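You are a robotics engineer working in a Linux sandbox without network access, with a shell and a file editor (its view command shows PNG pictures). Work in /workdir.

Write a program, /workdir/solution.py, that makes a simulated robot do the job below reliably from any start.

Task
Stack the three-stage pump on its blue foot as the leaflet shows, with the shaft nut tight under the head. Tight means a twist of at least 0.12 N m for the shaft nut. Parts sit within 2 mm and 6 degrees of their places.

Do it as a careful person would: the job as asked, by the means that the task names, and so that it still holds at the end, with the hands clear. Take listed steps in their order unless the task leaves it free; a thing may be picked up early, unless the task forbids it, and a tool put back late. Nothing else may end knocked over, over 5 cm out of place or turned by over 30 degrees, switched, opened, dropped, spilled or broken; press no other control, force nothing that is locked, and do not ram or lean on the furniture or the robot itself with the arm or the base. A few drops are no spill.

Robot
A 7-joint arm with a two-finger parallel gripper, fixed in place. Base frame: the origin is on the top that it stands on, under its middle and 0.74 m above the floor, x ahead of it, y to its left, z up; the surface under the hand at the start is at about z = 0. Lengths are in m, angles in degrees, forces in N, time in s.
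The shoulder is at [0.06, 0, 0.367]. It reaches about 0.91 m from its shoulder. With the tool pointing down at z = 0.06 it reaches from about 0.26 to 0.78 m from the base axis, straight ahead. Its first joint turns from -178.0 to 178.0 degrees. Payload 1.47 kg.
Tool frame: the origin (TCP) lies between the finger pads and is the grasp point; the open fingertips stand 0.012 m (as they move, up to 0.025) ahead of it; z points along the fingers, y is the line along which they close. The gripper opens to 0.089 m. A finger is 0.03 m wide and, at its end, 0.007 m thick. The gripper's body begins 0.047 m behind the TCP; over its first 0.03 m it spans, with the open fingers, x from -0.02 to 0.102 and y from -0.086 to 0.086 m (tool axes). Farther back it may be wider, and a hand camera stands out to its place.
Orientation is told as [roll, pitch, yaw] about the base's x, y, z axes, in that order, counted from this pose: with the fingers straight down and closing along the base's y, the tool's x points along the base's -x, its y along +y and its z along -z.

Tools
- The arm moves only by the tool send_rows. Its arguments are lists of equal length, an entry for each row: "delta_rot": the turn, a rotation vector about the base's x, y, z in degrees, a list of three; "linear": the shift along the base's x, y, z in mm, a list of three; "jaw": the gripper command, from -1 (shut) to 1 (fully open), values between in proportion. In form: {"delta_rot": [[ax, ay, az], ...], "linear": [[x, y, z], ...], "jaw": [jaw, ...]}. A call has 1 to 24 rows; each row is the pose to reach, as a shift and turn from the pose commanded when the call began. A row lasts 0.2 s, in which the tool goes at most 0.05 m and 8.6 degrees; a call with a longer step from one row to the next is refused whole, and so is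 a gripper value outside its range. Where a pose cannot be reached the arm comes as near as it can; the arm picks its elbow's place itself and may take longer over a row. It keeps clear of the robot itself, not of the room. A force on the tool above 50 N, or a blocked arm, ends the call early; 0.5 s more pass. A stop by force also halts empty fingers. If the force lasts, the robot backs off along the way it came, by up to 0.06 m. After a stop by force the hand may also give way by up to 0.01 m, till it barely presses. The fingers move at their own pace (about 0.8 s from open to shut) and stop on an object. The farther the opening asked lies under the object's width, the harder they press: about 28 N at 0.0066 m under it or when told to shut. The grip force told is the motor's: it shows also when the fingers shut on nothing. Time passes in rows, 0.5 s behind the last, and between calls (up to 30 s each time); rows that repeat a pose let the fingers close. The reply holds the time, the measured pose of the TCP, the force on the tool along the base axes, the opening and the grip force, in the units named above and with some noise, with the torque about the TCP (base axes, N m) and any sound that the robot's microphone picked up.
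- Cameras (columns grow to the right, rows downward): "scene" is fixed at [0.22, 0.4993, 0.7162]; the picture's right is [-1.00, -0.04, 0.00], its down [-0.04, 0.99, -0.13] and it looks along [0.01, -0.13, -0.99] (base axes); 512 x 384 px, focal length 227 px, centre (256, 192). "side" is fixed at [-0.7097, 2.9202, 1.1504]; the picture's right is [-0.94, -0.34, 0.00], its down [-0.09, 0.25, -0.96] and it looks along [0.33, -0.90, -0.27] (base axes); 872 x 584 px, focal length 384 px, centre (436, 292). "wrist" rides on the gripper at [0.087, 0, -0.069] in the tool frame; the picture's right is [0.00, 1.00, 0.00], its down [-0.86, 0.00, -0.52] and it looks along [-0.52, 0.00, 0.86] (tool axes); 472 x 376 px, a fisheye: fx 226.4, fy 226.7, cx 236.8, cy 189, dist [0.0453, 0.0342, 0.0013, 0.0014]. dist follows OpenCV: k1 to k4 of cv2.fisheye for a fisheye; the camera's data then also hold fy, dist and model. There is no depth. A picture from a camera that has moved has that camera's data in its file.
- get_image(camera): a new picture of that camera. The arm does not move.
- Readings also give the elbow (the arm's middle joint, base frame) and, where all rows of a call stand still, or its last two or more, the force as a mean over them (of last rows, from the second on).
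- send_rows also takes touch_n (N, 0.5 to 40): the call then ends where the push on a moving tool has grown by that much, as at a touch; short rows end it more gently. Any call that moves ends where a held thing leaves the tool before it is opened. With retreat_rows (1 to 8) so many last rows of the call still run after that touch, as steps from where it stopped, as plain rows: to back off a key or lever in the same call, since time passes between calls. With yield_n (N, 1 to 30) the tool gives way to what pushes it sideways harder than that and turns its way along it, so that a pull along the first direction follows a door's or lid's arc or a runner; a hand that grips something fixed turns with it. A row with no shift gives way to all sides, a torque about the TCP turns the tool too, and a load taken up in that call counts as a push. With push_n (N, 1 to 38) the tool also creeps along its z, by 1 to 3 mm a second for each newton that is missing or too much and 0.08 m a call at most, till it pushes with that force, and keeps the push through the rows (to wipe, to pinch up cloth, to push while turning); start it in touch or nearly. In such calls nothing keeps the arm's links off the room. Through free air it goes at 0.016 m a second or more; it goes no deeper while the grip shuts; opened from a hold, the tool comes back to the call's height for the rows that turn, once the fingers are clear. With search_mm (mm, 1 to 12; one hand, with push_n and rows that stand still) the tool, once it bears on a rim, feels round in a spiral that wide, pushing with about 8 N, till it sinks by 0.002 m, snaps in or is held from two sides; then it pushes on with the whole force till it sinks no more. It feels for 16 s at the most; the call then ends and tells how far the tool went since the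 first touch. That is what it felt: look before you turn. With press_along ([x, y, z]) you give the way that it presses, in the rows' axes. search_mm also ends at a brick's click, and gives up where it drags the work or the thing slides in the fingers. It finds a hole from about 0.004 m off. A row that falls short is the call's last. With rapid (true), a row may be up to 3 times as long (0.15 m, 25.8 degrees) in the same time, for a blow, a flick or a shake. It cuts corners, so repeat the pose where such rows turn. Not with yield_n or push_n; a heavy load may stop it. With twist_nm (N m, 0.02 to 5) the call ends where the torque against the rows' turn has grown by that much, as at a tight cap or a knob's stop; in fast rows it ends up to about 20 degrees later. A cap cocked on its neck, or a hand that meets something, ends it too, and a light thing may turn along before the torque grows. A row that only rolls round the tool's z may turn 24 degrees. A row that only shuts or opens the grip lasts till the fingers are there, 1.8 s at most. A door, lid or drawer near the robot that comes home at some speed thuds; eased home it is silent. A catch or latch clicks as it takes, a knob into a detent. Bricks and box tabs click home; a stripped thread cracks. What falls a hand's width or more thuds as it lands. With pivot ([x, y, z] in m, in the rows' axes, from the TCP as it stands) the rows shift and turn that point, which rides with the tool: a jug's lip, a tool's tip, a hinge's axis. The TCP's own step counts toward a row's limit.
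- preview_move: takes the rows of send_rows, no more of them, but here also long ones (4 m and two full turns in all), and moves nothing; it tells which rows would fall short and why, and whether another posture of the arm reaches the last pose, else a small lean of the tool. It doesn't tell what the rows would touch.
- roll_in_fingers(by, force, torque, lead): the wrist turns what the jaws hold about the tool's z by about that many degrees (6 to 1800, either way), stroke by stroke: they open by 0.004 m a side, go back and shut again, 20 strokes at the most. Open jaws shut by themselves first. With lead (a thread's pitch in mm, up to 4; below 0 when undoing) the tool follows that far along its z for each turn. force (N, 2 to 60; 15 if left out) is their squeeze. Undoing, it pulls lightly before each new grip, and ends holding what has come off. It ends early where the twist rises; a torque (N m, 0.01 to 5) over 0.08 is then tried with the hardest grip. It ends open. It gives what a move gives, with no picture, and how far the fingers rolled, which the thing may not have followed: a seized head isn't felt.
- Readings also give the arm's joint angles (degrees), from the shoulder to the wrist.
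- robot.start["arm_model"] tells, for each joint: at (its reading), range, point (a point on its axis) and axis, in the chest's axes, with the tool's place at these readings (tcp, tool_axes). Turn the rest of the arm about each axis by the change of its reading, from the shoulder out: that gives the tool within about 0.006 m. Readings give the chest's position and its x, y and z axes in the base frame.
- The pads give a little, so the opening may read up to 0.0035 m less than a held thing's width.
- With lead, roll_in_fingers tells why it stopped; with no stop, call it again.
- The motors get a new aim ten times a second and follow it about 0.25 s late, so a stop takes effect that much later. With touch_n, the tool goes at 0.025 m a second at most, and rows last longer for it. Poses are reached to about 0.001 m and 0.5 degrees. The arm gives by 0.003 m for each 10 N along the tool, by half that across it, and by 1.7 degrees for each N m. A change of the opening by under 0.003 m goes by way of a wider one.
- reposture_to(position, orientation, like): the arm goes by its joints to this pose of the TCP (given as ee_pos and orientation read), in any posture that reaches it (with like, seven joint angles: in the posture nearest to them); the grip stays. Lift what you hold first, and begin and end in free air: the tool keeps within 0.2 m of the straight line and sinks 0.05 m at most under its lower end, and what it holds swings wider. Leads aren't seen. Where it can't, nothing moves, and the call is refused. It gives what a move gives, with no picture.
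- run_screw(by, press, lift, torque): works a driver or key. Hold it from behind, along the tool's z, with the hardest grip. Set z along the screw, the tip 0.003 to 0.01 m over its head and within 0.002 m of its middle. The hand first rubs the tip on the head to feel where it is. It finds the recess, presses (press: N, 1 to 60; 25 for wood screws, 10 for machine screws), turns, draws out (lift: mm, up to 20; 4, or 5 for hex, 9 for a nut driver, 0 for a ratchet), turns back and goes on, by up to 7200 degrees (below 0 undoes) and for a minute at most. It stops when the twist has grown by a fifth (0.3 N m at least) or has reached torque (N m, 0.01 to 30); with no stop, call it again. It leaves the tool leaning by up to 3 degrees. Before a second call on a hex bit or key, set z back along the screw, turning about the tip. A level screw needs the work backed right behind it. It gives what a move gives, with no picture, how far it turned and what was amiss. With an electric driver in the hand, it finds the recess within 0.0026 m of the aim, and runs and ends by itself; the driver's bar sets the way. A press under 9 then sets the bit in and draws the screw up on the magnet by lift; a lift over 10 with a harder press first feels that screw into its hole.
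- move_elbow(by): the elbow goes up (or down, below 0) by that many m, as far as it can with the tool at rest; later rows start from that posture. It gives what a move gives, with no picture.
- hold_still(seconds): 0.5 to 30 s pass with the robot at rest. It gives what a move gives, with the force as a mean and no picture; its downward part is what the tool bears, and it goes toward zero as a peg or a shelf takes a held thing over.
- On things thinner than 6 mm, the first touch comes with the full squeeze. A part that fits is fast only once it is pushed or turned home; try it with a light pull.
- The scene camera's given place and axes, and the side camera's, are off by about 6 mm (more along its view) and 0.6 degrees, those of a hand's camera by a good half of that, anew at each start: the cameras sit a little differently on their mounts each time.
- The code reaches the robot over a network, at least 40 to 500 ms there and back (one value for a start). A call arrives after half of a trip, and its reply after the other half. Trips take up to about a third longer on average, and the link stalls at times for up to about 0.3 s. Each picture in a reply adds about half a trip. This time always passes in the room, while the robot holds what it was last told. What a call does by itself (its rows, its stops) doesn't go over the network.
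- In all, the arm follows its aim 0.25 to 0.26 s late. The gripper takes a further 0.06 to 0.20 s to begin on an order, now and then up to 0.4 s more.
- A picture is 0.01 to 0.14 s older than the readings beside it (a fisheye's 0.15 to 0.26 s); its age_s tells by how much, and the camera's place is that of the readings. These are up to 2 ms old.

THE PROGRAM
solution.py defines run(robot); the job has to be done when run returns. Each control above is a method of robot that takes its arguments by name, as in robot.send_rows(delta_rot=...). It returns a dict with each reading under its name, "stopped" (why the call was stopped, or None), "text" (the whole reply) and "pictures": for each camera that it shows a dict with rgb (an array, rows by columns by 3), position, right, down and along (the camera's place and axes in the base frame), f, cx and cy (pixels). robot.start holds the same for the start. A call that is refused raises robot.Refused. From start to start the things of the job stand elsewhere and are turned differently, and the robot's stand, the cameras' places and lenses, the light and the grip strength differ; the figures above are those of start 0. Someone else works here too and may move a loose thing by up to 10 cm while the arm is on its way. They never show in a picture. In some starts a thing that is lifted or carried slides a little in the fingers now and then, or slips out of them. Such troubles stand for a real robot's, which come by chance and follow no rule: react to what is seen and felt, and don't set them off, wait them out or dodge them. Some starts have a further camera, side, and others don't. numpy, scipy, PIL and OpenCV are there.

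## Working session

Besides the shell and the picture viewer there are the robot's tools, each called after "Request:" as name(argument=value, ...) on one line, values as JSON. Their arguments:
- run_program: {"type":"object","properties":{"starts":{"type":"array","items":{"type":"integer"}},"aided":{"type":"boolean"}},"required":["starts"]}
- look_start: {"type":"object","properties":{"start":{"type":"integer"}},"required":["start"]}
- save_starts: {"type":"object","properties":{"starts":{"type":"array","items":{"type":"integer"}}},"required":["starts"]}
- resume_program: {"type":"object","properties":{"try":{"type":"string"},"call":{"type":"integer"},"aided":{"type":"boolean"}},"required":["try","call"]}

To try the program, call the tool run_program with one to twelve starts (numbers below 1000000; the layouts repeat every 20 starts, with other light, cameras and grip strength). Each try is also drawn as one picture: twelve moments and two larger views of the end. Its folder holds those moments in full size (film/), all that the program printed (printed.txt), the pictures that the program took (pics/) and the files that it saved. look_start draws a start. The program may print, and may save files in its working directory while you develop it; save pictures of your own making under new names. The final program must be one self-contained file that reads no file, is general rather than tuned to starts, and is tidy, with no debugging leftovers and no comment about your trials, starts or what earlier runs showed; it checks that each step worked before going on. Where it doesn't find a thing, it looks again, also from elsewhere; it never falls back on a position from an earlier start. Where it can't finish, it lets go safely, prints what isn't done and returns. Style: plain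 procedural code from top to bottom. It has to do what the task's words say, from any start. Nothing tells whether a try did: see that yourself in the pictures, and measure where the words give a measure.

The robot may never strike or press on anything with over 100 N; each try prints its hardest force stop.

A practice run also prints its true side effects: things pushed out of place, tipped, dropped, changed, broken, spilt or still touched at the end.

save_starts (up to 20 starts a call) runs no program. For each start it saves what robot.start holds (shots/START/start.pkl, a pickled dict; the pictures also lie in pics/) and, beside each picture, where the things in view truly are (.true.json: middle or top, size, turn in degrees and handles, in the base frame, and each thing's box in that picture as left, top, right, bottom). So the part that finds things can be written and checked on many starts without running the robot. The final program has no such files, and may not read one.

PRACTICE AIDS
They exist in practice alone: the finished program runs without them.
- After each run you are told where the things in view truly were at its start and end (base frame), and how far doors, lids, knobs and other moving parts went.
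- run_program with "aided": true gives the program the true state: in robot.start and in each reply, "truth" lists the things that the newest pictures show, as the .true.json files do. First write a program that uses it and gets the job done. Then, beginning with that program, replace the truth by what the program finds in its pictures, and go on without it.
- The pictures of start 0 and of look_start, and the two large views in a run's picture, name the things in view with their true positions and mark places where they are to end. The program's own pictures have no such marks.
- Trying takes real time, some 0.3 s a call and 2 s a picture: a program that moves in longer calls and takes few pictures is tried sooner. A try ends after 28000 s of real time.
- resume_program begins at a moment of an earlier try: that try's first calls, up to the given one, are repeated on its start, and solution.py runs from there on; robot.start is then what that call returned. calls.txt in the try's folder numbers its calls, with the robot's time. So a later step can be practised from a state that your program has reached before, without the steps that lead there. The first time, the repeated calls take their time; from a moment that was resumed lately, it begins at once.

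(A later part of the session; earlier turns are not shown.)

View /workdir/tmp/m.png

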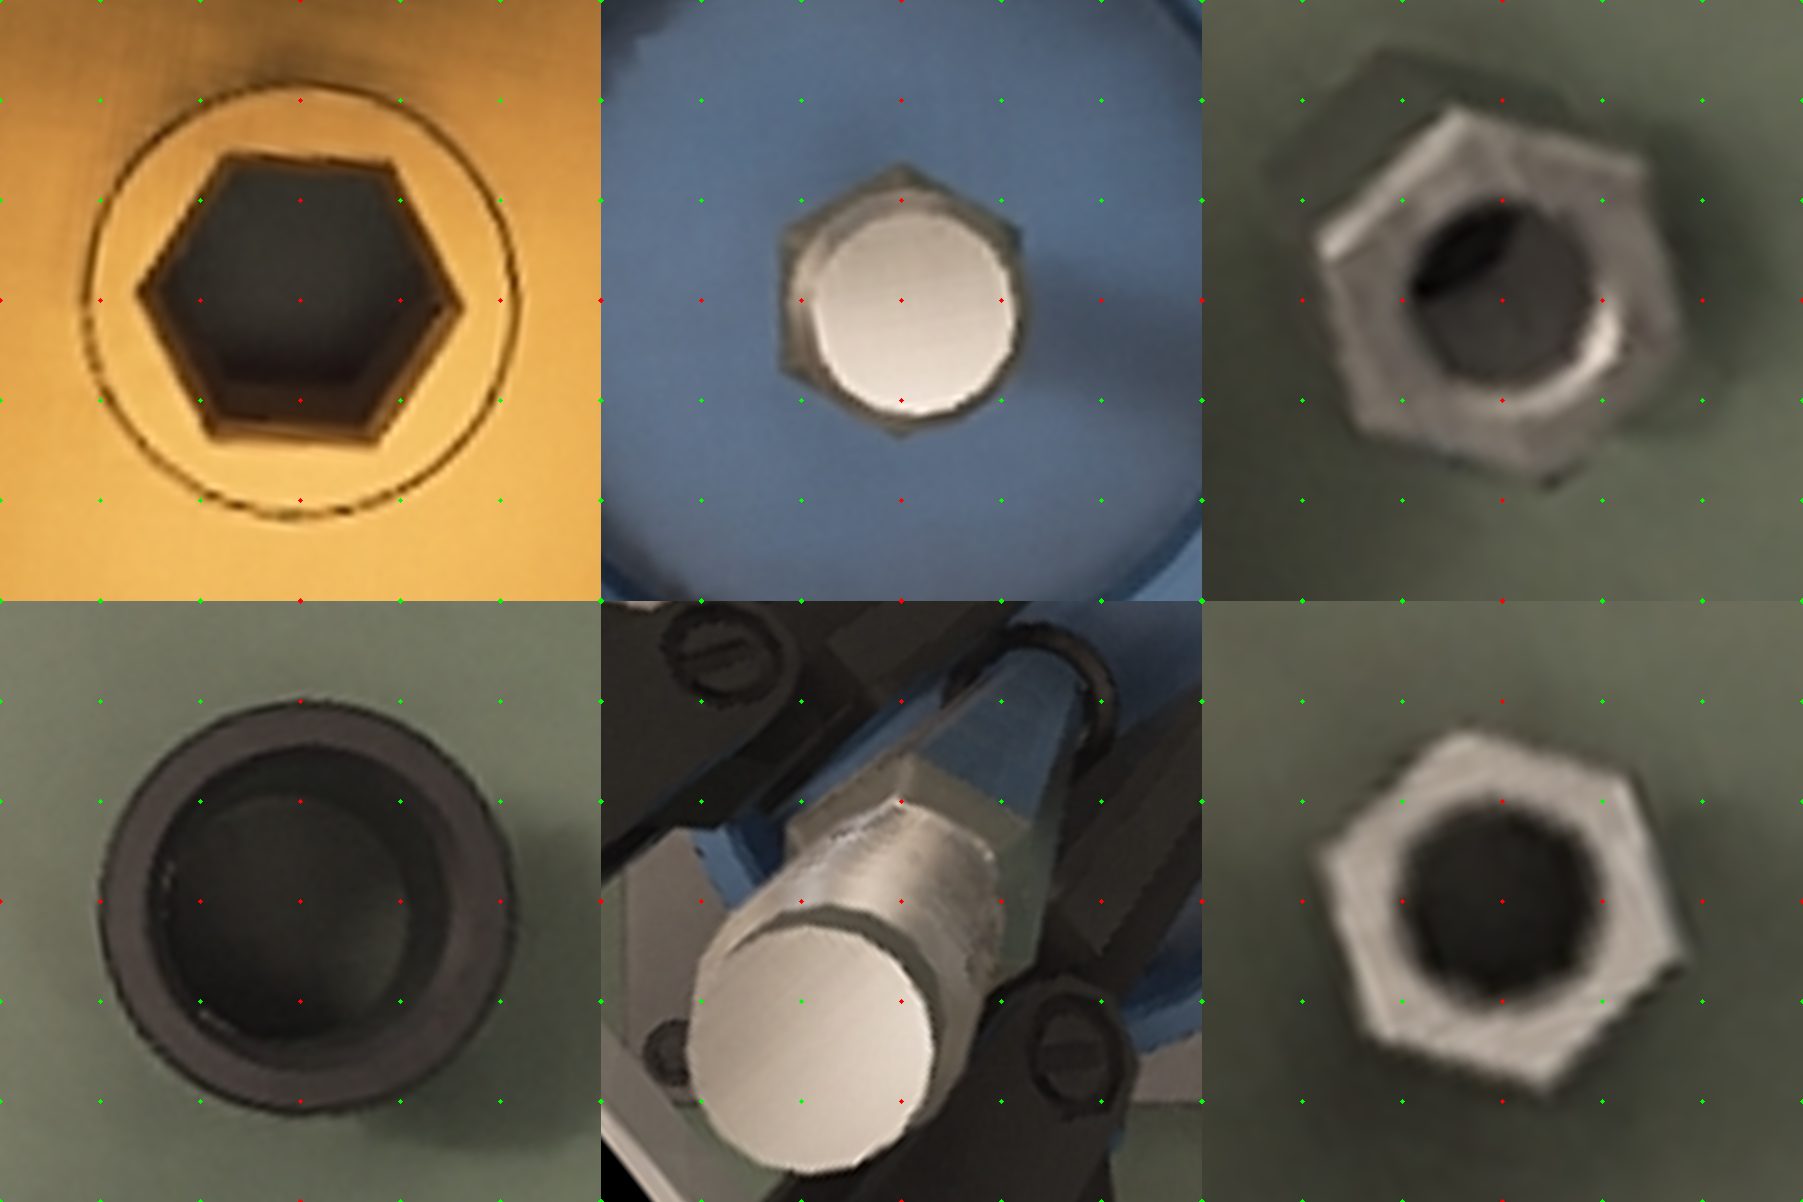

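```bash
cd /workdir; ls; cat devlib.py; cat solution.py; cat mont.py
```

```text
__pycache__
ba.py
devlib.py
mont.py
pics
prof.py
runs
shots
solution.py
start0
tmp
import numpy as np, cv2, pickle
from scipy.spatial.transform import Rotation as Rot
R0=np.diag([-1.,1.,-1.])
def Rof(o): return Rot.from_euler('xyz',o,degrees=True).as_matrix()@R0
def ori(R): return Rot.from_matrix(R@R0.T).as_euler('xyz',degrees=True).tolist()
def down(yaw): return Rof([0,0,yaw])
CAMP=np.array([0.087,0,-0.069]); 
CAMR=np.array([[0,1,0],[-0.856,0,-0.517],[-0.517,0,0.856]]).T
def tool_for_cam(pos,along,dn):
    a=np.array(along,float);a/=np.linalg.norm(a)
    d=np.array(dn,float);d-=a*(a@d);d/=np.linalg.norm(d)
    C=np.array([np.cross(d,a),d,a]).T
    R=C@CAMR.T
    R=Rot.from_matrix(R).as_matrix()
    return np.array(pos)-R@CAMP,R
class Arm:
    def __init__(s,robot):
        s.r=robot; s.last=robot.start; s.sync(); s.jaw=1.0; s.n=0; s.log=[]
    def sync(s):
        s.p=np.array(s.last['ee_pos']); s.R=Rof(s.last['orientation'])
    def mp(s): return np.array(s.last['ee_pos'])
    def mR(s): return Rof(s.last['orientation'])
    def go(s,p=None,R=None,jaw=None,step=0.04,hold=0,**kw):
        p=s.p if p is None else np.array(p,float); R=s.R if R is None else R
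        if jaw is not None: s.jaw=jaw
        while True:
            d=p-s.p; rv=Rot.from_matrix(R@s.R.T).as_rotvec(degrees=True)
            n=max(1,int(np.ceil(np.linalg.norm(d)/step)),int(np.ceil(np.linalg.norm(rv)/8)))
            m=min(n,24-hold)
            fr=[(i+1)/n for i in range(m)]+[m/n]*hold
            s.last=s.r.send_rows(delta_rot=[(rv*f).tolist() for f in fr],linear=[(d*f*1000).tolist() for f in fr],jaw=[s.jaw]*len(fr),**kw)
            if s.last['stopped']:
                print('STOP',s.last['stopped']); s.sync(); return s.last
            s.p=s.p+d*m/n; s.R=Rot.from_rotvec(rv*m/n,degrees=True).as_matrix()@s.R
            if m==n: return s.last
    def rep(s,p,R,like=None):
        kw={} if like is None else {'like':list(like)}
        s.last=s.r.reposture_to(position=list(map(float,p)),orientation=ori(R),**kw)
        s.p=np.array(p,float); s.R=R
        return s.last
    def pic(s,name,cam='wrist'):
        r=s.r.get_image(camera=cam)
        pickle.dump(r,open(name+'.pkl','wb'))
        return r
def axes(p): return np.array([p['right'],p['down'],p['along']],float)
def project(p,X):
    q=(np.asarray(X,float)-p['position'])@axes(p).T
    if 'dist' in p:
        r=np.hypot(q[...,0],q[...,1])+1e-12; t=np.arctan2(r,q[...,2]); k=p['dist']; t2=t*t
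        s=t*(1+t2*(k[0]+t2*(k[1]+t2*(k[2]+t2*k[3]))))/r
        return np.stack([p['cx']+p['f']*q[...,0]*s,p['cy']+p['fy']*q[...,1]*s],-1)
    return np.stack([p['cx']+p['f']*q[...,0]/q[...,2],p['cy']+p['f']*q[...,1]/q[...,2]],-1)
def ray(p,uv):
    uv=np.asarray(uv,float)
    x=(uv[...,0]-p['cx'])/p['f']; y=(uv[...,1]-p['cy'])/p.get('fy',p['f'])
    if 'dist' in p:
        d=np.hypot(x,y)+1e-12; t=d.copy(); k=p['dist']
        for _ in range(12):
            t2=t*t; t=d/(1+t2*(k[0]+t2*(k[1]+t2*(k[2]+t2*k[3]))))
        v=np.stack([x/d*np.sin(t),y/d*np.sin(t),np.cos(t)],-1)
    else:
        v=np.stack([x,y,np.ones_like(x)],-1); v/=np.linalg.norm(v,axis=-1,keepdims=True)
    return v@axes(p)
def hit(p,uv,z):
    v=ray(p,uv); return p['position']+v*((z-p['position'][2])/v[...,2])[...,None]
def ortho(p,c,z,half,res):
    g=np.arange(-half,half+1e-9,res); X,Y=np.meshgrid(c[0]+g,c[1]-g)
    uv=project(p,np.stack([X,Y,np.full_like(X,z)],-1)).astype(np.float32)
    return cv2.remap(p['rgb'],uv[...,0],uv[...,1],cv2.INTER_CUBIC)
def err(a,p,R): return np.round((a.mp()-p)*1000,2),np.round(Rot.from_matrix(a.mR()@R.T).as_rotvec(degrees=True),2)
def mv(a,p=None,R=None,fix=0,verbose=False,**kw):
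    a.sync(); p=a.p.copy() if p is None else np.array(p,float); R=a.R if R is None else R
    r=a.go(p,R,**kw)
    if verbose: print('  ',*err(a,p,R))
    for k in range(fix):
        a.sync(); r=a.go(p,R)
        if verbose: print('    ',*err(a,p,R))
    return r
def lean(psi,th):
    psi,th=np.radians([psi,th]); h=np.array([np.cos(psi),np.sin(psi),0]); up=np.array([0,0,1.])
    z=np.sin(th)*h-np.cos(th)*up; x=np.cos(th)*h+np.sin(th)*up
    return np.array([x,np.cross(z,x),z]).T
def tip(w): return 0.012+np.sqrt(0.055**2-(w/2-0.009)**2)-0.04204
def jawof(w): return float(np.clip(w/0.0889*2-1,-1,1))
def show(a,tag=''):
    r=a.last; print(tag,r['time_s'],r['ee_pos'],r['orientation'],'F',r.get('mean force',r['contact_force']),'M',r['moment'],'w',r['opening'],r['grasp_force'],(r['stopped'] or '')[:60],{k:v for k,v in r.items() if not k.startswith('stopped') and k not in ('text','time_s','ee_pos','orientation','contact_force','mean force','moment','opening','grasp_force','joint angles','elbow',"joints allow a turn about the tool's z of",'chest position','chest axes','truth','pictures')} or '')
def rel(a,d,n=1,hold=0,rot=(0,0,0),**kw):
    d=np.array(d,float); rot=np.array(rot,float); fr=[(i+1)/n for i in range(n)]+[1]*hold
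    a.last=a.r.send_rows(delta_rot=[(rot*f).tolist() for f in fr],linear=[(d*f*1000).tolist() for f in fr],jaw=[a.jaw]*len(fr),**kw); return a.last
def jaw(a,w):
    a.jaw=jawof(w); return rel(a,(0,0,0),hold=2)
def settle(a,p,R,n=3):
    mv(a,p,R)
    for k in range(n):
        e=p-a.mp(); rv=Rot.from_matrix(R@a.mR().T).as_rotvec(degrees=True)
        rel(a,e/(k+1),rot=rv/(k+1))
import sys; sys.path.insert(0,'/workdir')
from devlib import *
F=np.array([0.43529,0.33013,0])
def run(robot):
    a=Arm(robot)
    mv(a,[0.35,0.25,0.3],down(-100)); mv(a,[0.45,0.1,0.25],lean(10,40))
    def pick(c,psi,w,off,zc,name,th=40):
        R=lean(psi,th); G=np.array([-0.015 if th else 0,0,0.025]); c=np.array([c[0],c[1],0])
        h=np.array([np.cos(np.radians(psi)),np.sin(np.radians(psi)),0])
        g=c-h*off[0]-R[:,1]*off[1]
        a.jaw=jawof(w)
        mv(a,g+[0,0,0.17]-R@G,R); settle(a,g+[0,0,0.045]-R@G,R,2); print(a.last['joint angles']); show(a,'above')
        rel(a,(0,0,zc-0.045),n=4,touch_n=4); show(a,'down')
        jaw(a,0); show(a,'shut'); H=a.mR().T@(c-a.mp()); print('H',H)
        rel(a,(0,0,0.17),n=8,hold=3); show(a,'lift'); a.pic(name+'_held')
        return H
    def put(H,psi,z0,z1,w,name,th=40,f=10):
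        R=lean(psi,th)
        mv(a,F+[0,0,0.15]-R@H,R);settle(a,F+[0,0,z0]-R@H,R); show(a,'over'); print(a.last['joint angles']); a.pic(name+'_over')
        for k in range(6):
            b=a.mp()+a.mR()@H-F
            d=z1-0.005-b[2]
            rel(a,(0,0,d),n=int(min(22,max(2,-d/0.003))),hold=2,touch_n=f); b=a.mp()+a.mR()@H-F; show(a,str(np.round(b*1000,1)))
            if b[2]<z1+0.001: break
        a.pic(name+'_in')
        jaw(a,w); show(a,'open'); rel(a,(0,0,0.16-z1),n=8,touch_n=5); show(a,'up'); a.pic(name+'_after')
    H=pick((0.54858,0.26472),10,0.04,(0.001,0),0.003,'s1'); put(H,41,0.137,0.023,0.034,'s1')
    H=pick((0.30146,0.40695),70,0.024,(0.0028,-0.0425),0.022,'c1'); put(H,41,0.14,0.027,0.024,'c1')
    H=pick((0.44568,0.16005),-3,0.04,(0.001,0),0.009,'i1'); put(H,30,0.137,0.039,0.034,'i1')
    H=pick((0.325,0.196),60,0.04,(0.001,0),0.003,'s2'); put(H,41,0.137,0.055,0.034,'s2')
    H=pick((0.142,0.381),60,0.024,(0.0028,0.0425),0.022,'c2'); put(H,41,0.14,0.059,0.024,'c2')
    H=pick((0.754,0.401),30,0.04,(0.001,0),0.009,'i2'); put(H,30-98+120,0.137,0.071,0.034,'i2')
    H=pick((0.556,0.363),-30,0.04,(0.001,0),0.003,'s3'); put(H,41,0.137,0.087,0.034,'s3')
    H=pick((0.195,0.26),150,0.024,(0.0028,0.0425),0.022,'c3'); put(H,41,0.14,0.091,0.024,'c3')
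import sys,pickle,cv2,numpy as np
def mont(ims,cols,out,labels=None):
    h=max(i.shape[0] for i in ims); w=max(i.shape[1] for i in ims)
    rows=(len(ims)+cols-1)//cols
    M=np.zeros((rows*h,cols*w,3),np.uint8)
    for k,i in enumerate(ims):
        if i.ndim==2: i=np.dstack([i]*3)
        i=np.ascontiguousarray(i[:,:,::-1]).astype(np.uint8)
        if labels: cv2.putText(i,str(labels[k]),(4,16),0,0.55,(0,0,255),2)
        M[k//cols*h:k//cols*h+i.shape[0],k%cols*w:k%cols*w+i.shape[1]]=i
    cv2.imwrite(out,M)
def load(d,n,cam='wrist'): return pickle.load(open(f'{d}/{n}.pkl','rb'))['pictures'][cam]
if __name__=='__main__':
    d=sys.argv[1]; sc=float(sys.argv[2]); cols=int(sys.argv[3]); names=sys.argv[4:]
    mont([cv2.resize(load(d,n)['rgb'],None,fx=sc,fy=sc,interpolation=cv2.INTER_CUBIC) for n in names],cols,'tmp/m.png',names)
```

```bash
cd /workdir; cat ba.py; cat prof.py; ls runs runs/009_start9; cat shots/9/pics/000_wrist.true.json | head -80; ls shots/9 shots/9/pics
```

```text
from mont import *
from devlib import *
from scipy.optimize import least_squares
def corr(p,x):
    A=axes(p); q=dict(p); q['position']=p['position']+x[:3]@A
    B=Rot.from_rotvec(x[3:6]).as_matrix().T@A
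    q['right'],q['down'],q['along']=B
    if len(x)>6:
        q['f']=p['f']*(1+x[6]); q['fy']=p['fy']*(1+x[6]); q['cx']=p['cx']+x[7]; q['cy']=p['cy']+x[8]
    return q
def screw(p,c,z,half=0.008):
    res=0.0002; H=half+0.007
    im=ortho(p,c,z,H,res).astype(np.float32).mean(2)
    if (im==0).mean()>0.05: return None
    g=np.arange(-0.007,0.007+1e-9,res); r=np.hypot(*np.meshgrid(g,g))
    T=np.clip((r-0.0048)/0.001,-1,1).astype(np.float32); m=(r<0.007).astype(np.float32)
    s=cv2.matchTemplate(im,T,cv2.TM_CCOEFF_NORMED,mask=m); s[~np.isfinite(s)]=0
    i,j=np.unravel_index(s.argmax(),s.shape)
    if s.max()<0.6 or min(i,j)==0 or max(i,j)>=s.shape[0]-1: return None
    dj=0.5*(s[i,j-1]-s[i,j+1])/(s[i,j-1]-2*s[i,j]+s[i,j+1]); di=0.5*(s[i-1,j]-s[i+1,j])/(s[i-1,j]-2*s[i,j]+s[i+1,j])
    return project(p,[c[0]-half+(j+dj)*res,c[1]+half-(i+di)*res,z]),s.max()
if __name__=='__main__':
    d='runs/005_start9'
    P=[load(d,f'f{n}') for n in range(18)]
    X=np.array([[0.433+a*0.057,0.329+b*0.057,0.008] for a in(-1,1) for b in (-1,1)]); x=np.zeros(6)
    for it in range(3):
        obs=[]
        for n,p in enumerate(P):
            for k in range(4):
                o=screw(corr(p,x),X[k],X[k,2],0.008 if it==0 else 0.003)
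                if o: obs.append((n,k,o[0]))
        def f(v): 
            Q=[corr(p,v[12:]) for p in P]
            return np.concatenate([project(Q[n],v[:12].reshape(4,3)[k])-uv for n,k,uv in obs]+[[(v[2:12:3].mean()-0.008)*1e4]])
        s=least_squares(f,np.r_[X.ravel(),x],loss='soft_l1',f_scale=0.3,x_scale=1e-3); X=s.x[:12].reshape(4,3); x=s.x[12:]
        print(len(obs),np.round(X*1000,2).tolist(),np.round(x*1000,2),np.median(abs(s.fun)),s.fun.std())
    print(np.round(s.fun[:-1].reshape(-1,2),2).tolist())
    s=least_squares(f,np.r_[X.ravel(),x,0,0,0],loss='soft_l1',f_scale=0.3,x_scale='jac'); print(np.round(s.x*1000,2),np.median(abs(s.fun)))
    np.save('tmp/x9.npy',x)
    print(X.mean(0))
from ba import *
from scipy.ndimage import map_coordinates, maximum_filter
def grads(p):
    g=p['rgb'].astype(np.float32); g=cv2.GaussianBlur(np.sqrt(g+10),(0,0),0.5)
    return cv2.Sobel(g,-1,1,0,ksize=3)/8,cv2.Sobel(g,-1,0,1,ksize=3)/8
def samp(im,uv):
    s=uv.shape[:-1]; u=uv.reshape(-1,s[-1],2).astype(np.float32)
    return np.concatenate([cv2.remap(im,u[i:i+30000,:,0],u[i:i+30000,:,1],cv2.INTER_LINEAR) for i in range(0,len(u),30000)]).reshape(*s,-1)
def energy(P,c,rs,zs,N=72):
    a=np.arange(N)*2*np.pi/N; e=np.stack([np.cos(a),np.sin(a),0*a],-1); t=np.stack([-np.sin(a),np.cos(a),0*a],-1)
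    E=np.zeros((len(zs),len(rs))); W=E.copy()
    for p in P:
        if 'g' not in p: p['g']=grads(p)
        X=np.array([c[0],c[1],0])+rs[None,:,None,None]*e+zs[:,None,None,None]*np.array([0,0,1.])
        uv=project(p,X); tt=project(p,X+t*1e-4)-uv; sc=np.linalg.norm(tt,axis=-1); tt/=sc[...,None]
        gx=samp(p['g'][0],uv); gy=samp(p['g'][1],uv)
        gn=np.linalg.norm(gx*tt[...,1:2]-gy*tt[...,0:1],axis=-1)
        ok=(uv[...,0]>2)&(uv[...,0]<469)&(uv[...,1]>2)&(uv[...,1]<np.where(abs(uv[...,0]-236)<80,340,225))
        w=ok*sc**2
        E+=(np.sqrt(gn)*w).sum(-1); W+=w.sum(-1)
    return E/(W+1e-12)
def show(P,c,R,Z,name):
    rs=np.arange(0.002,R,0.0002); zs=np.arange(Z[1],Z[0],-0.0004)
    E=energy(P,c,rs,zs)
    pk=np.argwhere((E==maximum_filter(E,7))&(E>np.percentile(E,85)))
    print(name,sorted([(round(float(E[i,j]),2),round(float(rs[j]*1000),1),round(float(zs[i]*1000),1)) for i,j in pk],reverse=True)[:10])
    im=cv2.resize(cv2.applyColorMap(np.uint8(255*(E-E.min())/np.ptp(E)),cv2.COLORMAP_INFERNO)[:,:,::-1],None,fx=2,fy=4,interpolation=cv2.INTER_LINEAR)
    return im
def centre(P,c,r,z):
    from scipy.optimize import minimize
    best=max((energy(P,(c[0]+dx,c[1]+dy),np.array([r]),z+np.array([-2,0,2])*1e-3).max(),dx,dy) for dx in np.arange(-2,2.1,1)*1e-3 for dy in np.arange(-2,2.1,1)*1e-3)
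    f=lambda v:-energy(P,v[:2]*1e-3,v[2:3]*1e-3,v[3:4]*1e-3)[0,0]
    v0=np.array([c[0]+best[1],c[1]+best[2],r,z])*1e3
    s=minimize(f,v0,method='Nelder-Mead',options=dict(initial_simplex=np.vstack([v0,v0+np.eye(4)*0.5]),xatol=0.02))
    print('centre',np.round(s.x,2)); return s.x[:2]*1e-3
if __name__=='__main__':
    x=np.r_[np.load('tmp/x9.npy')]
    import glob
    P=[corr(load('runs/005_start9',f'f{n}'),x) for n in range(18)]
    Q=[corr(load('runs/004_start9',n),x) for n in 'spacer_t spacer_t2 spacer_o imp_t imp_o head_t head_o ch_t ch_o nut_t'.split()]
    ims=[show(P,(0.43529,0.33013),0.056,(0.0,0.05),'foot'),show(P,(0.43529,0.33013),0.012,(0.11,0.155),'tip')]
    c=centre(P+Q,(0.301,0.407),0.045,0.038); ims.append(show(P+Q,c,0.05,(-0.005,0.045),'chamber'))
    c=centre(P+Q,(0.446,0.16),0.0355,0.008); ims.append(show(P+Q,c,0.04,(-0.005,0.025),'imp'))
    c=centre(P+Q,(0.549,0.264),0.0105,0.016); ims.append(show(P+Q,c,0.015,(-0.005,0.025),'spacer'))
    c=centre(P+Q,(0.67,0.269),0.0455,0.012); ims.append(show(P+Q,c,0.05,(-0.005,0.045),'head'))
    mont(ims,3,'tmp/m.png')
runs:
002_start1
003_start9
004_start9
005_start9
006_start9
007_start15
008_start9
009_start9

runs/009_start9:
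c1_after.pkl
c1_held.pkl
c1_in.pkl
c1_over.pkl
c2_after.pkl
c2_held.pkl
c2_in.pkl
c2_over.pkl
calls.txt
film
film.png
i1_after.pkl
i1_held.pkl
i1_in.pkl
i1_over.pkl
pics
printed.txt
s1_after.pkl
s1_held.pkl
s1_in.pkl
s1_over.pkl
s2_after.pkl
s2_held.pkl
s2_in.pkl
s2_over.pkl
solution.py
{"time_s": 0.0, "things": [{"name": "shaft spacer", "centre": [0.549, 0.264, 0.008], "size": [0.021, 0.021, 0.016], "yaw": -108.0, "tilt": 0, "foot_top_z": [0.0, 0.016], "box": [156, 228, 165, 238]}, {"name": "stage chamber", "centre": [0.301, 0.407, 0.019], "size": [0.091, 0.091, 0.038], "yaw": 6.0, "tilt": 0, "foot_top_z": [0.0, 0.038], "box": [182, 119, 231, 169]}, {"name": "stage impeller", "centre": [0.446, 0.16, 0.008], "size": [0.071, 0.072, 0.016], "yaw": -33.0, "tilt": 0, "foot_top_z": [0.0, 0.016], "box": [102, 187, 129, 212]}, {"name": "shaft spacer", "centre": [0.556, 0.363, 0.008], "size": [0.021, 0.021, 0.016], "yaw": 119.0, "tilt": 0, "foot_top_z": [0.0, 0.016], "box": [193, 232, 202, 241]}, {"name": "stage chamber", "centre": [0.142, 0.381, 0.019], "size": [0.091, 0.091, 0.038], "yaw": 97.0, "tilt": 0, "foot_top_z": [0.0, 0.038], "box": [157, 31, 216, 88]}, {"name": "stage impeller", "centre": [0.648, 0.506, 0.008], "size": [0.071, 0.072, 0.016], "yaw": -132.0, "tilt": 0, "foot_top_z": [0.0, 0.016], "box": [238, 249, 264, 268]}, {"name": "shaft spacer", "centre": [0.325, 0.196, 0.008], "size": [0.021, 0.021, 0.016], "yaw": -65.0, "tilt": 0, "foot_top_z": [0.0, 0.016], "box": [109, 149, 121, 160]}, {"name": "stage chamber", "centre": [0.195, 0.26, 0.019], "size": [0.091, 0.091, 0.038], "yaw": 0.0, "tilt": 0, "foot_top_z": [0.0, 0.038], "box": [100, 66, 156, 122]}, {"name": "stage impeller", "centre": [0.754, 0.401, 0.008], "size": [0.071, 0.072, 0.016], "yaw": 98.0, "tilt":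 0, "foot_top_z": [0.0, 0.016], "box": [204, 273, 228, 288]}, {"name": "pump head", "centre": [0.67, 0.269, 0.019], "size": [0.091, 0.091, 0.038], "yaw": 52.0, "tilt": 0, "foot_top_z": [0.0, 0.038], "box": [158, 252, 186, 276]}, {"name": "shaft nut", "centre": [0.379, 0.43, 0.008], "size": [0.017, 0.02, 0.015], "yaw": -106.0, "tilt": 0, "foot_top_z": [0.0, 0.015], "box": [216, 171, 225, 181]}, {"name": "leaflet", "centre": [0.341, 0.628, 0.133], "size": [0.42, 0.193, 0.265], "yaw": 5.0, "tilt": 0, "foot_top_z": [0.0, 0.265], "box": [264, 31, 468, 301]}]}shots/9:
pics
start.pkl

shots/9/pics:
000_scene.json
000_scene.png
000_scene.true.json
000_side.json
000_side.png
000_side.true.json
000_wrist.json
000_wrist.png
000_wrist.true.json
```

```bash
cd /workdir; python3 mont.py runs/009_start9 1 4 s1_held s1_over s1_in s1_after c1_held c1_over c1_in c1_after i1_held i1_over i1_in i1_after; cat runs/009_start9/printed.txt | cut -c1-220 | head -70
```

```text
[-116.7, -46.2, 151.1, 133.7, 6.2, -29.2, 32.1]
above 12.0 [0.5425, 0.2642, 0.0734] [-0.2, 39.9, -170.0] F [0.2, 0.6, 0.2] M [-0.03, -0.01, -0.01] w 0.0399 0.1  
down 14.4 [0.544, 0.263, 0.0329] [-0.2, 39.9, -170.0] F [0.2, -0.8, -0.4] M [0.02, 0.01, -0.03] w 0.0399 0.1  
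shut 16.2 [0.5438, 0.2629, 0.0329] [0.5, 39.9, -169.6] F [0.02, -0.02, 0.04] M [0.0, 0.03, 0.0] w 0.0208 28.1  
H [-0.01724484 -0.00117559  0.02845706]
lift 19.3 [0.544, 0.2634, 0.2024] [0.4, 40.1, -169.6] F [-0.16, -0.47, -0.04] M [0.02, 0.05, 0.0] w 0.0208 27.9  
over 25.6 [0.4321, 0.3253, 0.1706] [0.6, 40.1, -138.4] F [0.7, 0.1, -0.5] M [-0.01, -0.01, -0.03] w 0.0208 28.0  
[-111.4, -19.8, 147.5, 151.1, -19.9, -30.2, 21.3]
[-0.1  0.5 22.9] 32.1 [0.432, 0.3263, 0.0558] [0.1, 40.3, -138.8] F [-3.13, -1.42, 7.6] M [0.02, 0.03, -0.01] w 0.0208 27.4 stopped in row 24: the force on the tool changed by as much  
open 34.2 [0.432, 0.3263, 0.0558] [0.1, 40.3, -138.8] F [0.04, -0.12, -0.04] M [0.02, 0.0, 0.02] w 0.0335 0.0  
up 40.5 [0.4329, 0.3274, 0.1913] [0.1, 40.2, -138.7] F [-1.3, 0.3, 0.1] M [-0.01, 0.01, 0.0] w 0.0335 0.0  
[-111.9, -44.1, 152.2, 143.1, -37.2, -52.9, 20.2]
above 46.2 [0.3394, 0.3853, 0.0739] [-0.1, 40.1, -110.0] F [0.5, -0.1, 0.2] M [0.0, -0.02, -0.01] w 0.0237 0.0  
down 48.0 [0.3387, 0.3848, 0.0501] [-0.1, 40.1, -110.0] F [-0.5, 0.0, -0.1] M [-0.03, 0.03, -0.01] w 0.0237 0.0  
shut 49.8 [0.3391, 0.3845, 0.0506] [0.2, 40.1, -109.9] F [0.24, 0.16, -0.01] M [0.01, -0.1, -0.01] w 0.005 27.2  
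H [-0.02624566 -0.04318747  0.04389921]
lift 52.8 [0.3398, 0.3852, 0.2218] [0.1, 40.0, -109.9] F [-0.26, -0.53, -1.65] M [-0.05, -0.13, 0.0] w 0.005 26.8  
over 59.4 [0.4578, 0.291, 0.1902] [-0.1, 40.0, -139.0] F [0.4, 0.3, -2.3] M [-0.05, -0.07, -0.02] w 0.005 27.6  
[-111.8, -18.0, 136.1, 149.1, -41.5, -29.9, 33.9]
[ 1.2  0.2 28.6] 65.7 [0.4584, 0.292, 0.0789] [-0.2, 40.5, -139.2] F [-2.18, -0.2, 8.8] M [-0.05, -0.02, -0.04] w 0.005 27.0 stopped in row 24: the force on the tool changed by as much  
[ 1.5  0.3 28.6] 67.1 [0.4588, 0.2921, 0.0789] [-0.2, 40.5, -139.1] F [-0.5, 0.2, -0.2] M [-0.05, -0.05, -0.03] w 0.005 26.6 stopped in row 3: the force on the tool changed by as much a 
[ 1.7  0.3 28.6] 68.5 [0.4589, 0.2919, 0.0788] [-0.3, 40.8, -139.1] F [-0.3, 0.3, 0.8] M [-0.05, 0.01, 0.0] w 0.005 26.9 stopped in row 3: the force on the tool changed by as much a 
[ 1.7  0.2 28.6] 70.0 [0.4588, 0.2918, 0.0788] [-0.3, 40.8, -139.2] F [-0.4, 0.9, 0.9] M [-0.02, -0.03, -0.03] w 0.005 27.1 stopped in row 3: the force on the tool changed by as much a 
[ 1.8  0.2 28.6] 71.5 [0.4589, 0.2918, 0.0788] [-0.3, 40.8, -139.2] F [0.0, 0.8, 0.3] M [-0.04, -0.04, -0.01] w 0.005 26.8 stopped in row 3: the force on the tool changed by as much a 
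[ 1.8  0.3 28.6] 72.9 [0.4589, 0.2919, 0.0788] [-0.3, 40.8, -139.2] F [-0.2, 0.8, 0.6] M [-0.07, -0.07, -0.03] w 0.005 27.6 stopped in row 3: the force on the tool changed by as much a 
open 75.2 [0.4589, 0.2922, 0.0789] [-0.3, 40.8, -139.2] F [-0.18, 0.13, 0.13] M [0.01, 0.02, -0.01] w 0.0242 0.1  
up 81.3 [0.457, 0.2923, 0.211] [-0.3, 40.8, -139.1] F [0.2, 0.4, 0.4] M [-0.01, -0.03, -0.01] w 0.0242 0.2  
[-97.5, -46.0, 138.5, 157.9, 8.2, -38.3, 52.1]
above 87.5 [0.4407, 0.1622, 0.0743] [0.0, 39.9, 177.1] F [-0.4, 0.5, 0.3] M [0.01, 0.0, 0.02] w 0.0397 0.0  
down 89.8 [0.4401, 0.1636, 0.0388] [0.0, 39.8, 177.1] F [-0.1, 0.0, -0.4] M [-0.01, -0.01, -0.02] w 0.0397 0.1  
shut 91.6 [0.4402, 0.1635, 0.039] [0.1, 39.8, 177.2] F [-0.14, -0.17, -0.02] M [-0.02, -0.01, 0.0] w 0.0217 28.2  
H [-0.02062963  0.00311958  0.03358005]
lift 94.6 [0.441, 0.161, 0.209] [0.0, 39.8, 177.1] F [-0.26, -0.15, -1.15] M [0.01, 0.02, 0.01] w 0.0217 28.2  
over 101.3 [0.4284, 0.3289, 0.1751] [-0.1, 40.3, -149.9] F [0.4, 0.2, -2.1] M [0.0, -0.01, -0.01] w 0.0217 28.0  
[-87.6, -23.0, 130.9, 151.7, -8.0, -26.1, 29.9]
[ 1.1 -2.6 38.9] 107.4 [0.4293, 0.3272, 0.0778] [0.2, 40.8, -150.0] F [1.1, 0.3, 1.1] M [0.0, -0.02, 0.02] w 0.0217 28.2 stopped in row 23: the force on the tool changed by as much  
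open 109.7 [0.4293, 0.3272, 0.0777] [0.2, 40.8, -150.0] F [-0.1, -0.22, -0.04] M [0.0, -0.01, 0.03] w 0.0342 0.1  
up 115.4 [0.4297, 0.3268, 0.2] [0.2, 40.8, -150.1] F [0.3, 0.4, 0.1] M [-0.01, 0.04, 0.02] w 0.0342 0.0  
[-141.3, -45.8, 156.2, 165.9, -39.2, -73.1, -6.1]
above 122.1 [0.3225, 0.1921, 0.0743] [-0.1, 40.1, -120.2] F [0.2, -0.3, -0.9] M [-0.05, 0.0, 0.02] w 0.0398 0.0  
down 124.6 [0.3214, 0.1933, 0.0324] [-0.1, 40.1, -120.2] F [0.0, 1.1, 0.0] M [0.0, 0.0, -0.04] w 0.0398 0.0  
shut 126.9 [0.3214, 0.1933, 0.0325] [-0.1, 40.1, -120.2] F [0.05, 0.1, 0.02] M [0.02, 0.01, -0.05] w 0.0205 27.8  
H [-0.01776387  0.00180128  0.02752636]
lift 130.2 [0.3207, 0.1925, 0.2027] [-0.1, 40.1, -120.2] F [-0.63, -0.03, -0.4] M [-0.01, -0.03, 0.01] w 0.0205 27.9  
over 136.8 [0.4307, 0.3297, 0.1699] [0.1, 40.1, -138.9] F [-0.3, 0.1, 0.6] M [0.02, 0.01, 0.02] w 0.0205 27.6  
[-113.2, -19.6, 150.7, 150.9, -17.3, -29.9, 19.6]
[ 0.4 -0.8 55. ] 142.7 [0.4313, 0.328, 0.0875] [0.2, 40.1, -139.0] F [0.0, -1.1, -0.1] M [-0.01, 0.03, -0.01] w 0.0205 28.3 stopped in row 23: the force on the tool changed by as much  
open 145.0 [0.4313, 0.328, 0.0875] [0.2, 40.1, -139.0] F [0.0, -0.08, -0.06] M [-0.03, -0.01, 0.0] w 0.0336 0.1  
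up 150.0 [0.4302, 0.3272, 0.1925] [0.2, 40.1, -139.0] F [-0.5, -1.3, 0.2] M [-0.03, -0.02, 0.01] w 0.0336 0.0  
[-52.5, -39.8, 156.6, 159.7, 22.7, -45.5, 32.2]
above 158.7 [0.1008, 0.3953, 0.0748] [0.2, 40.0, -119.6] F [0.5, 0.2, 0.3] M [-0.01, 0.06, -0.01] w 0.0236 0.0  
down 160.5 [0.1012, 0.3949, 0.0519] [-0.2, 39.7, -120.0] F [-0.2, -0.5, -0.3] M [0.01, 0.03, -0.01] w 0.0236 0.1  
shut 162.5 [0.101, 0.3951, 0.052] [-0.4, 39.7, -120.1] F [-0.38, 0.05, 0.16] M [0.09, 0.05, -0.03] w 0.0055 26.3  
H [-0.0267812   0.04285808  0.04505288]
lift 165.9 [0.1003, 0.3971, 0.2206] [-0.2, 39.9, -120.3] F [0.13, -0.28, -1.55] M [0.02, 0.09, 0.0] w 0.0055 26.6  
over 173.2 [0.4004, 0.3562, 0.1916] [0.2, 39.7, -138.6] F [0.4, -0.6, -2.4] M [0.05, 0.03, 0.02] w 0.0055 26.7  
[-92.3, -15.6, 136.8, 152.4, -12.9, -24.2, 21.8]
[ 0.9  1.4 60.7] 179.1 [0.4014, 0.3582, 0.1123] [0.2, 40.0, -138.5] F [-0.2, 1.3, 1.0] M [0.02, 0.04, 0.01] w 0.0055 26.5 stopped in row 23: the force on the tool changed by as much  
[ 0.5  1.7 60.6] 180.5 [0.4011, 0.3584, 0.1123] [0.0, 40.0, -138.6] F [-0.5, -0.1, 1.4] M [0.07, 0.07, -0.01] w 0.0055 26.8 stopped in row 3: the force on the tool changed by as much a 
[ 1.   1.8 60.6] 182.0 [0.4017, 0.3586, 0.1123] [0.0, 40.0, -138.7] F [0.0, -0.9, 1.7] M [0.06, 0.04, -0.01] w 0.0055 26.7 stopped in row 3: the force on the tool changed by as much a 
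[ 0.9  2.1 60.5] 183.5 [0.4015, 0.3586, 0.1123] [-0.2, 40.2, -138.8] F [-1.2, 0.5, 0.4] M [0.04, 0.06, 0.0] w 0.0055 26.9 stopped in row 3: the force on the tool changed by as much a 
[ 1.5  2.7 60.1] 184.9 [0.4022, 0.359, 0.1121] [-0.5, 40.3, -139.0] F [0.2, -0.3, 0.1] M [0.04, 0.03, 0.02] w 0.0055 26.2 stopped in row 3: the force on the tool changed by as much a 
[ 1.3  3.2 60.1] 186.3 [0.402, 0.3595, 0.1121] [-0.5, 40.3, -139.0] F [-1.7, -0.7, 1.5] M [0.09, 0.06, 0.03] w 0.0055 26.1 stopped in row 3: the force on the tool changed by as much a 
open 188.6 [0.4022, 0.3595, 0.1121] [-0.5, 40.3, -139.0] F [-0.13, 0.19, 0.03] M [-0.01, -0.04, 0.02] w 0.0239 0.0  
up 193.4 [0.4031, 0.3592, 0.2137] [-0.6, 40.3, -139.0] F [-0.2, -0.9, -0.4] M [0.02, 0.01, 0.01] w 0.0239 0.0  
Traceback (most recent call last):
```

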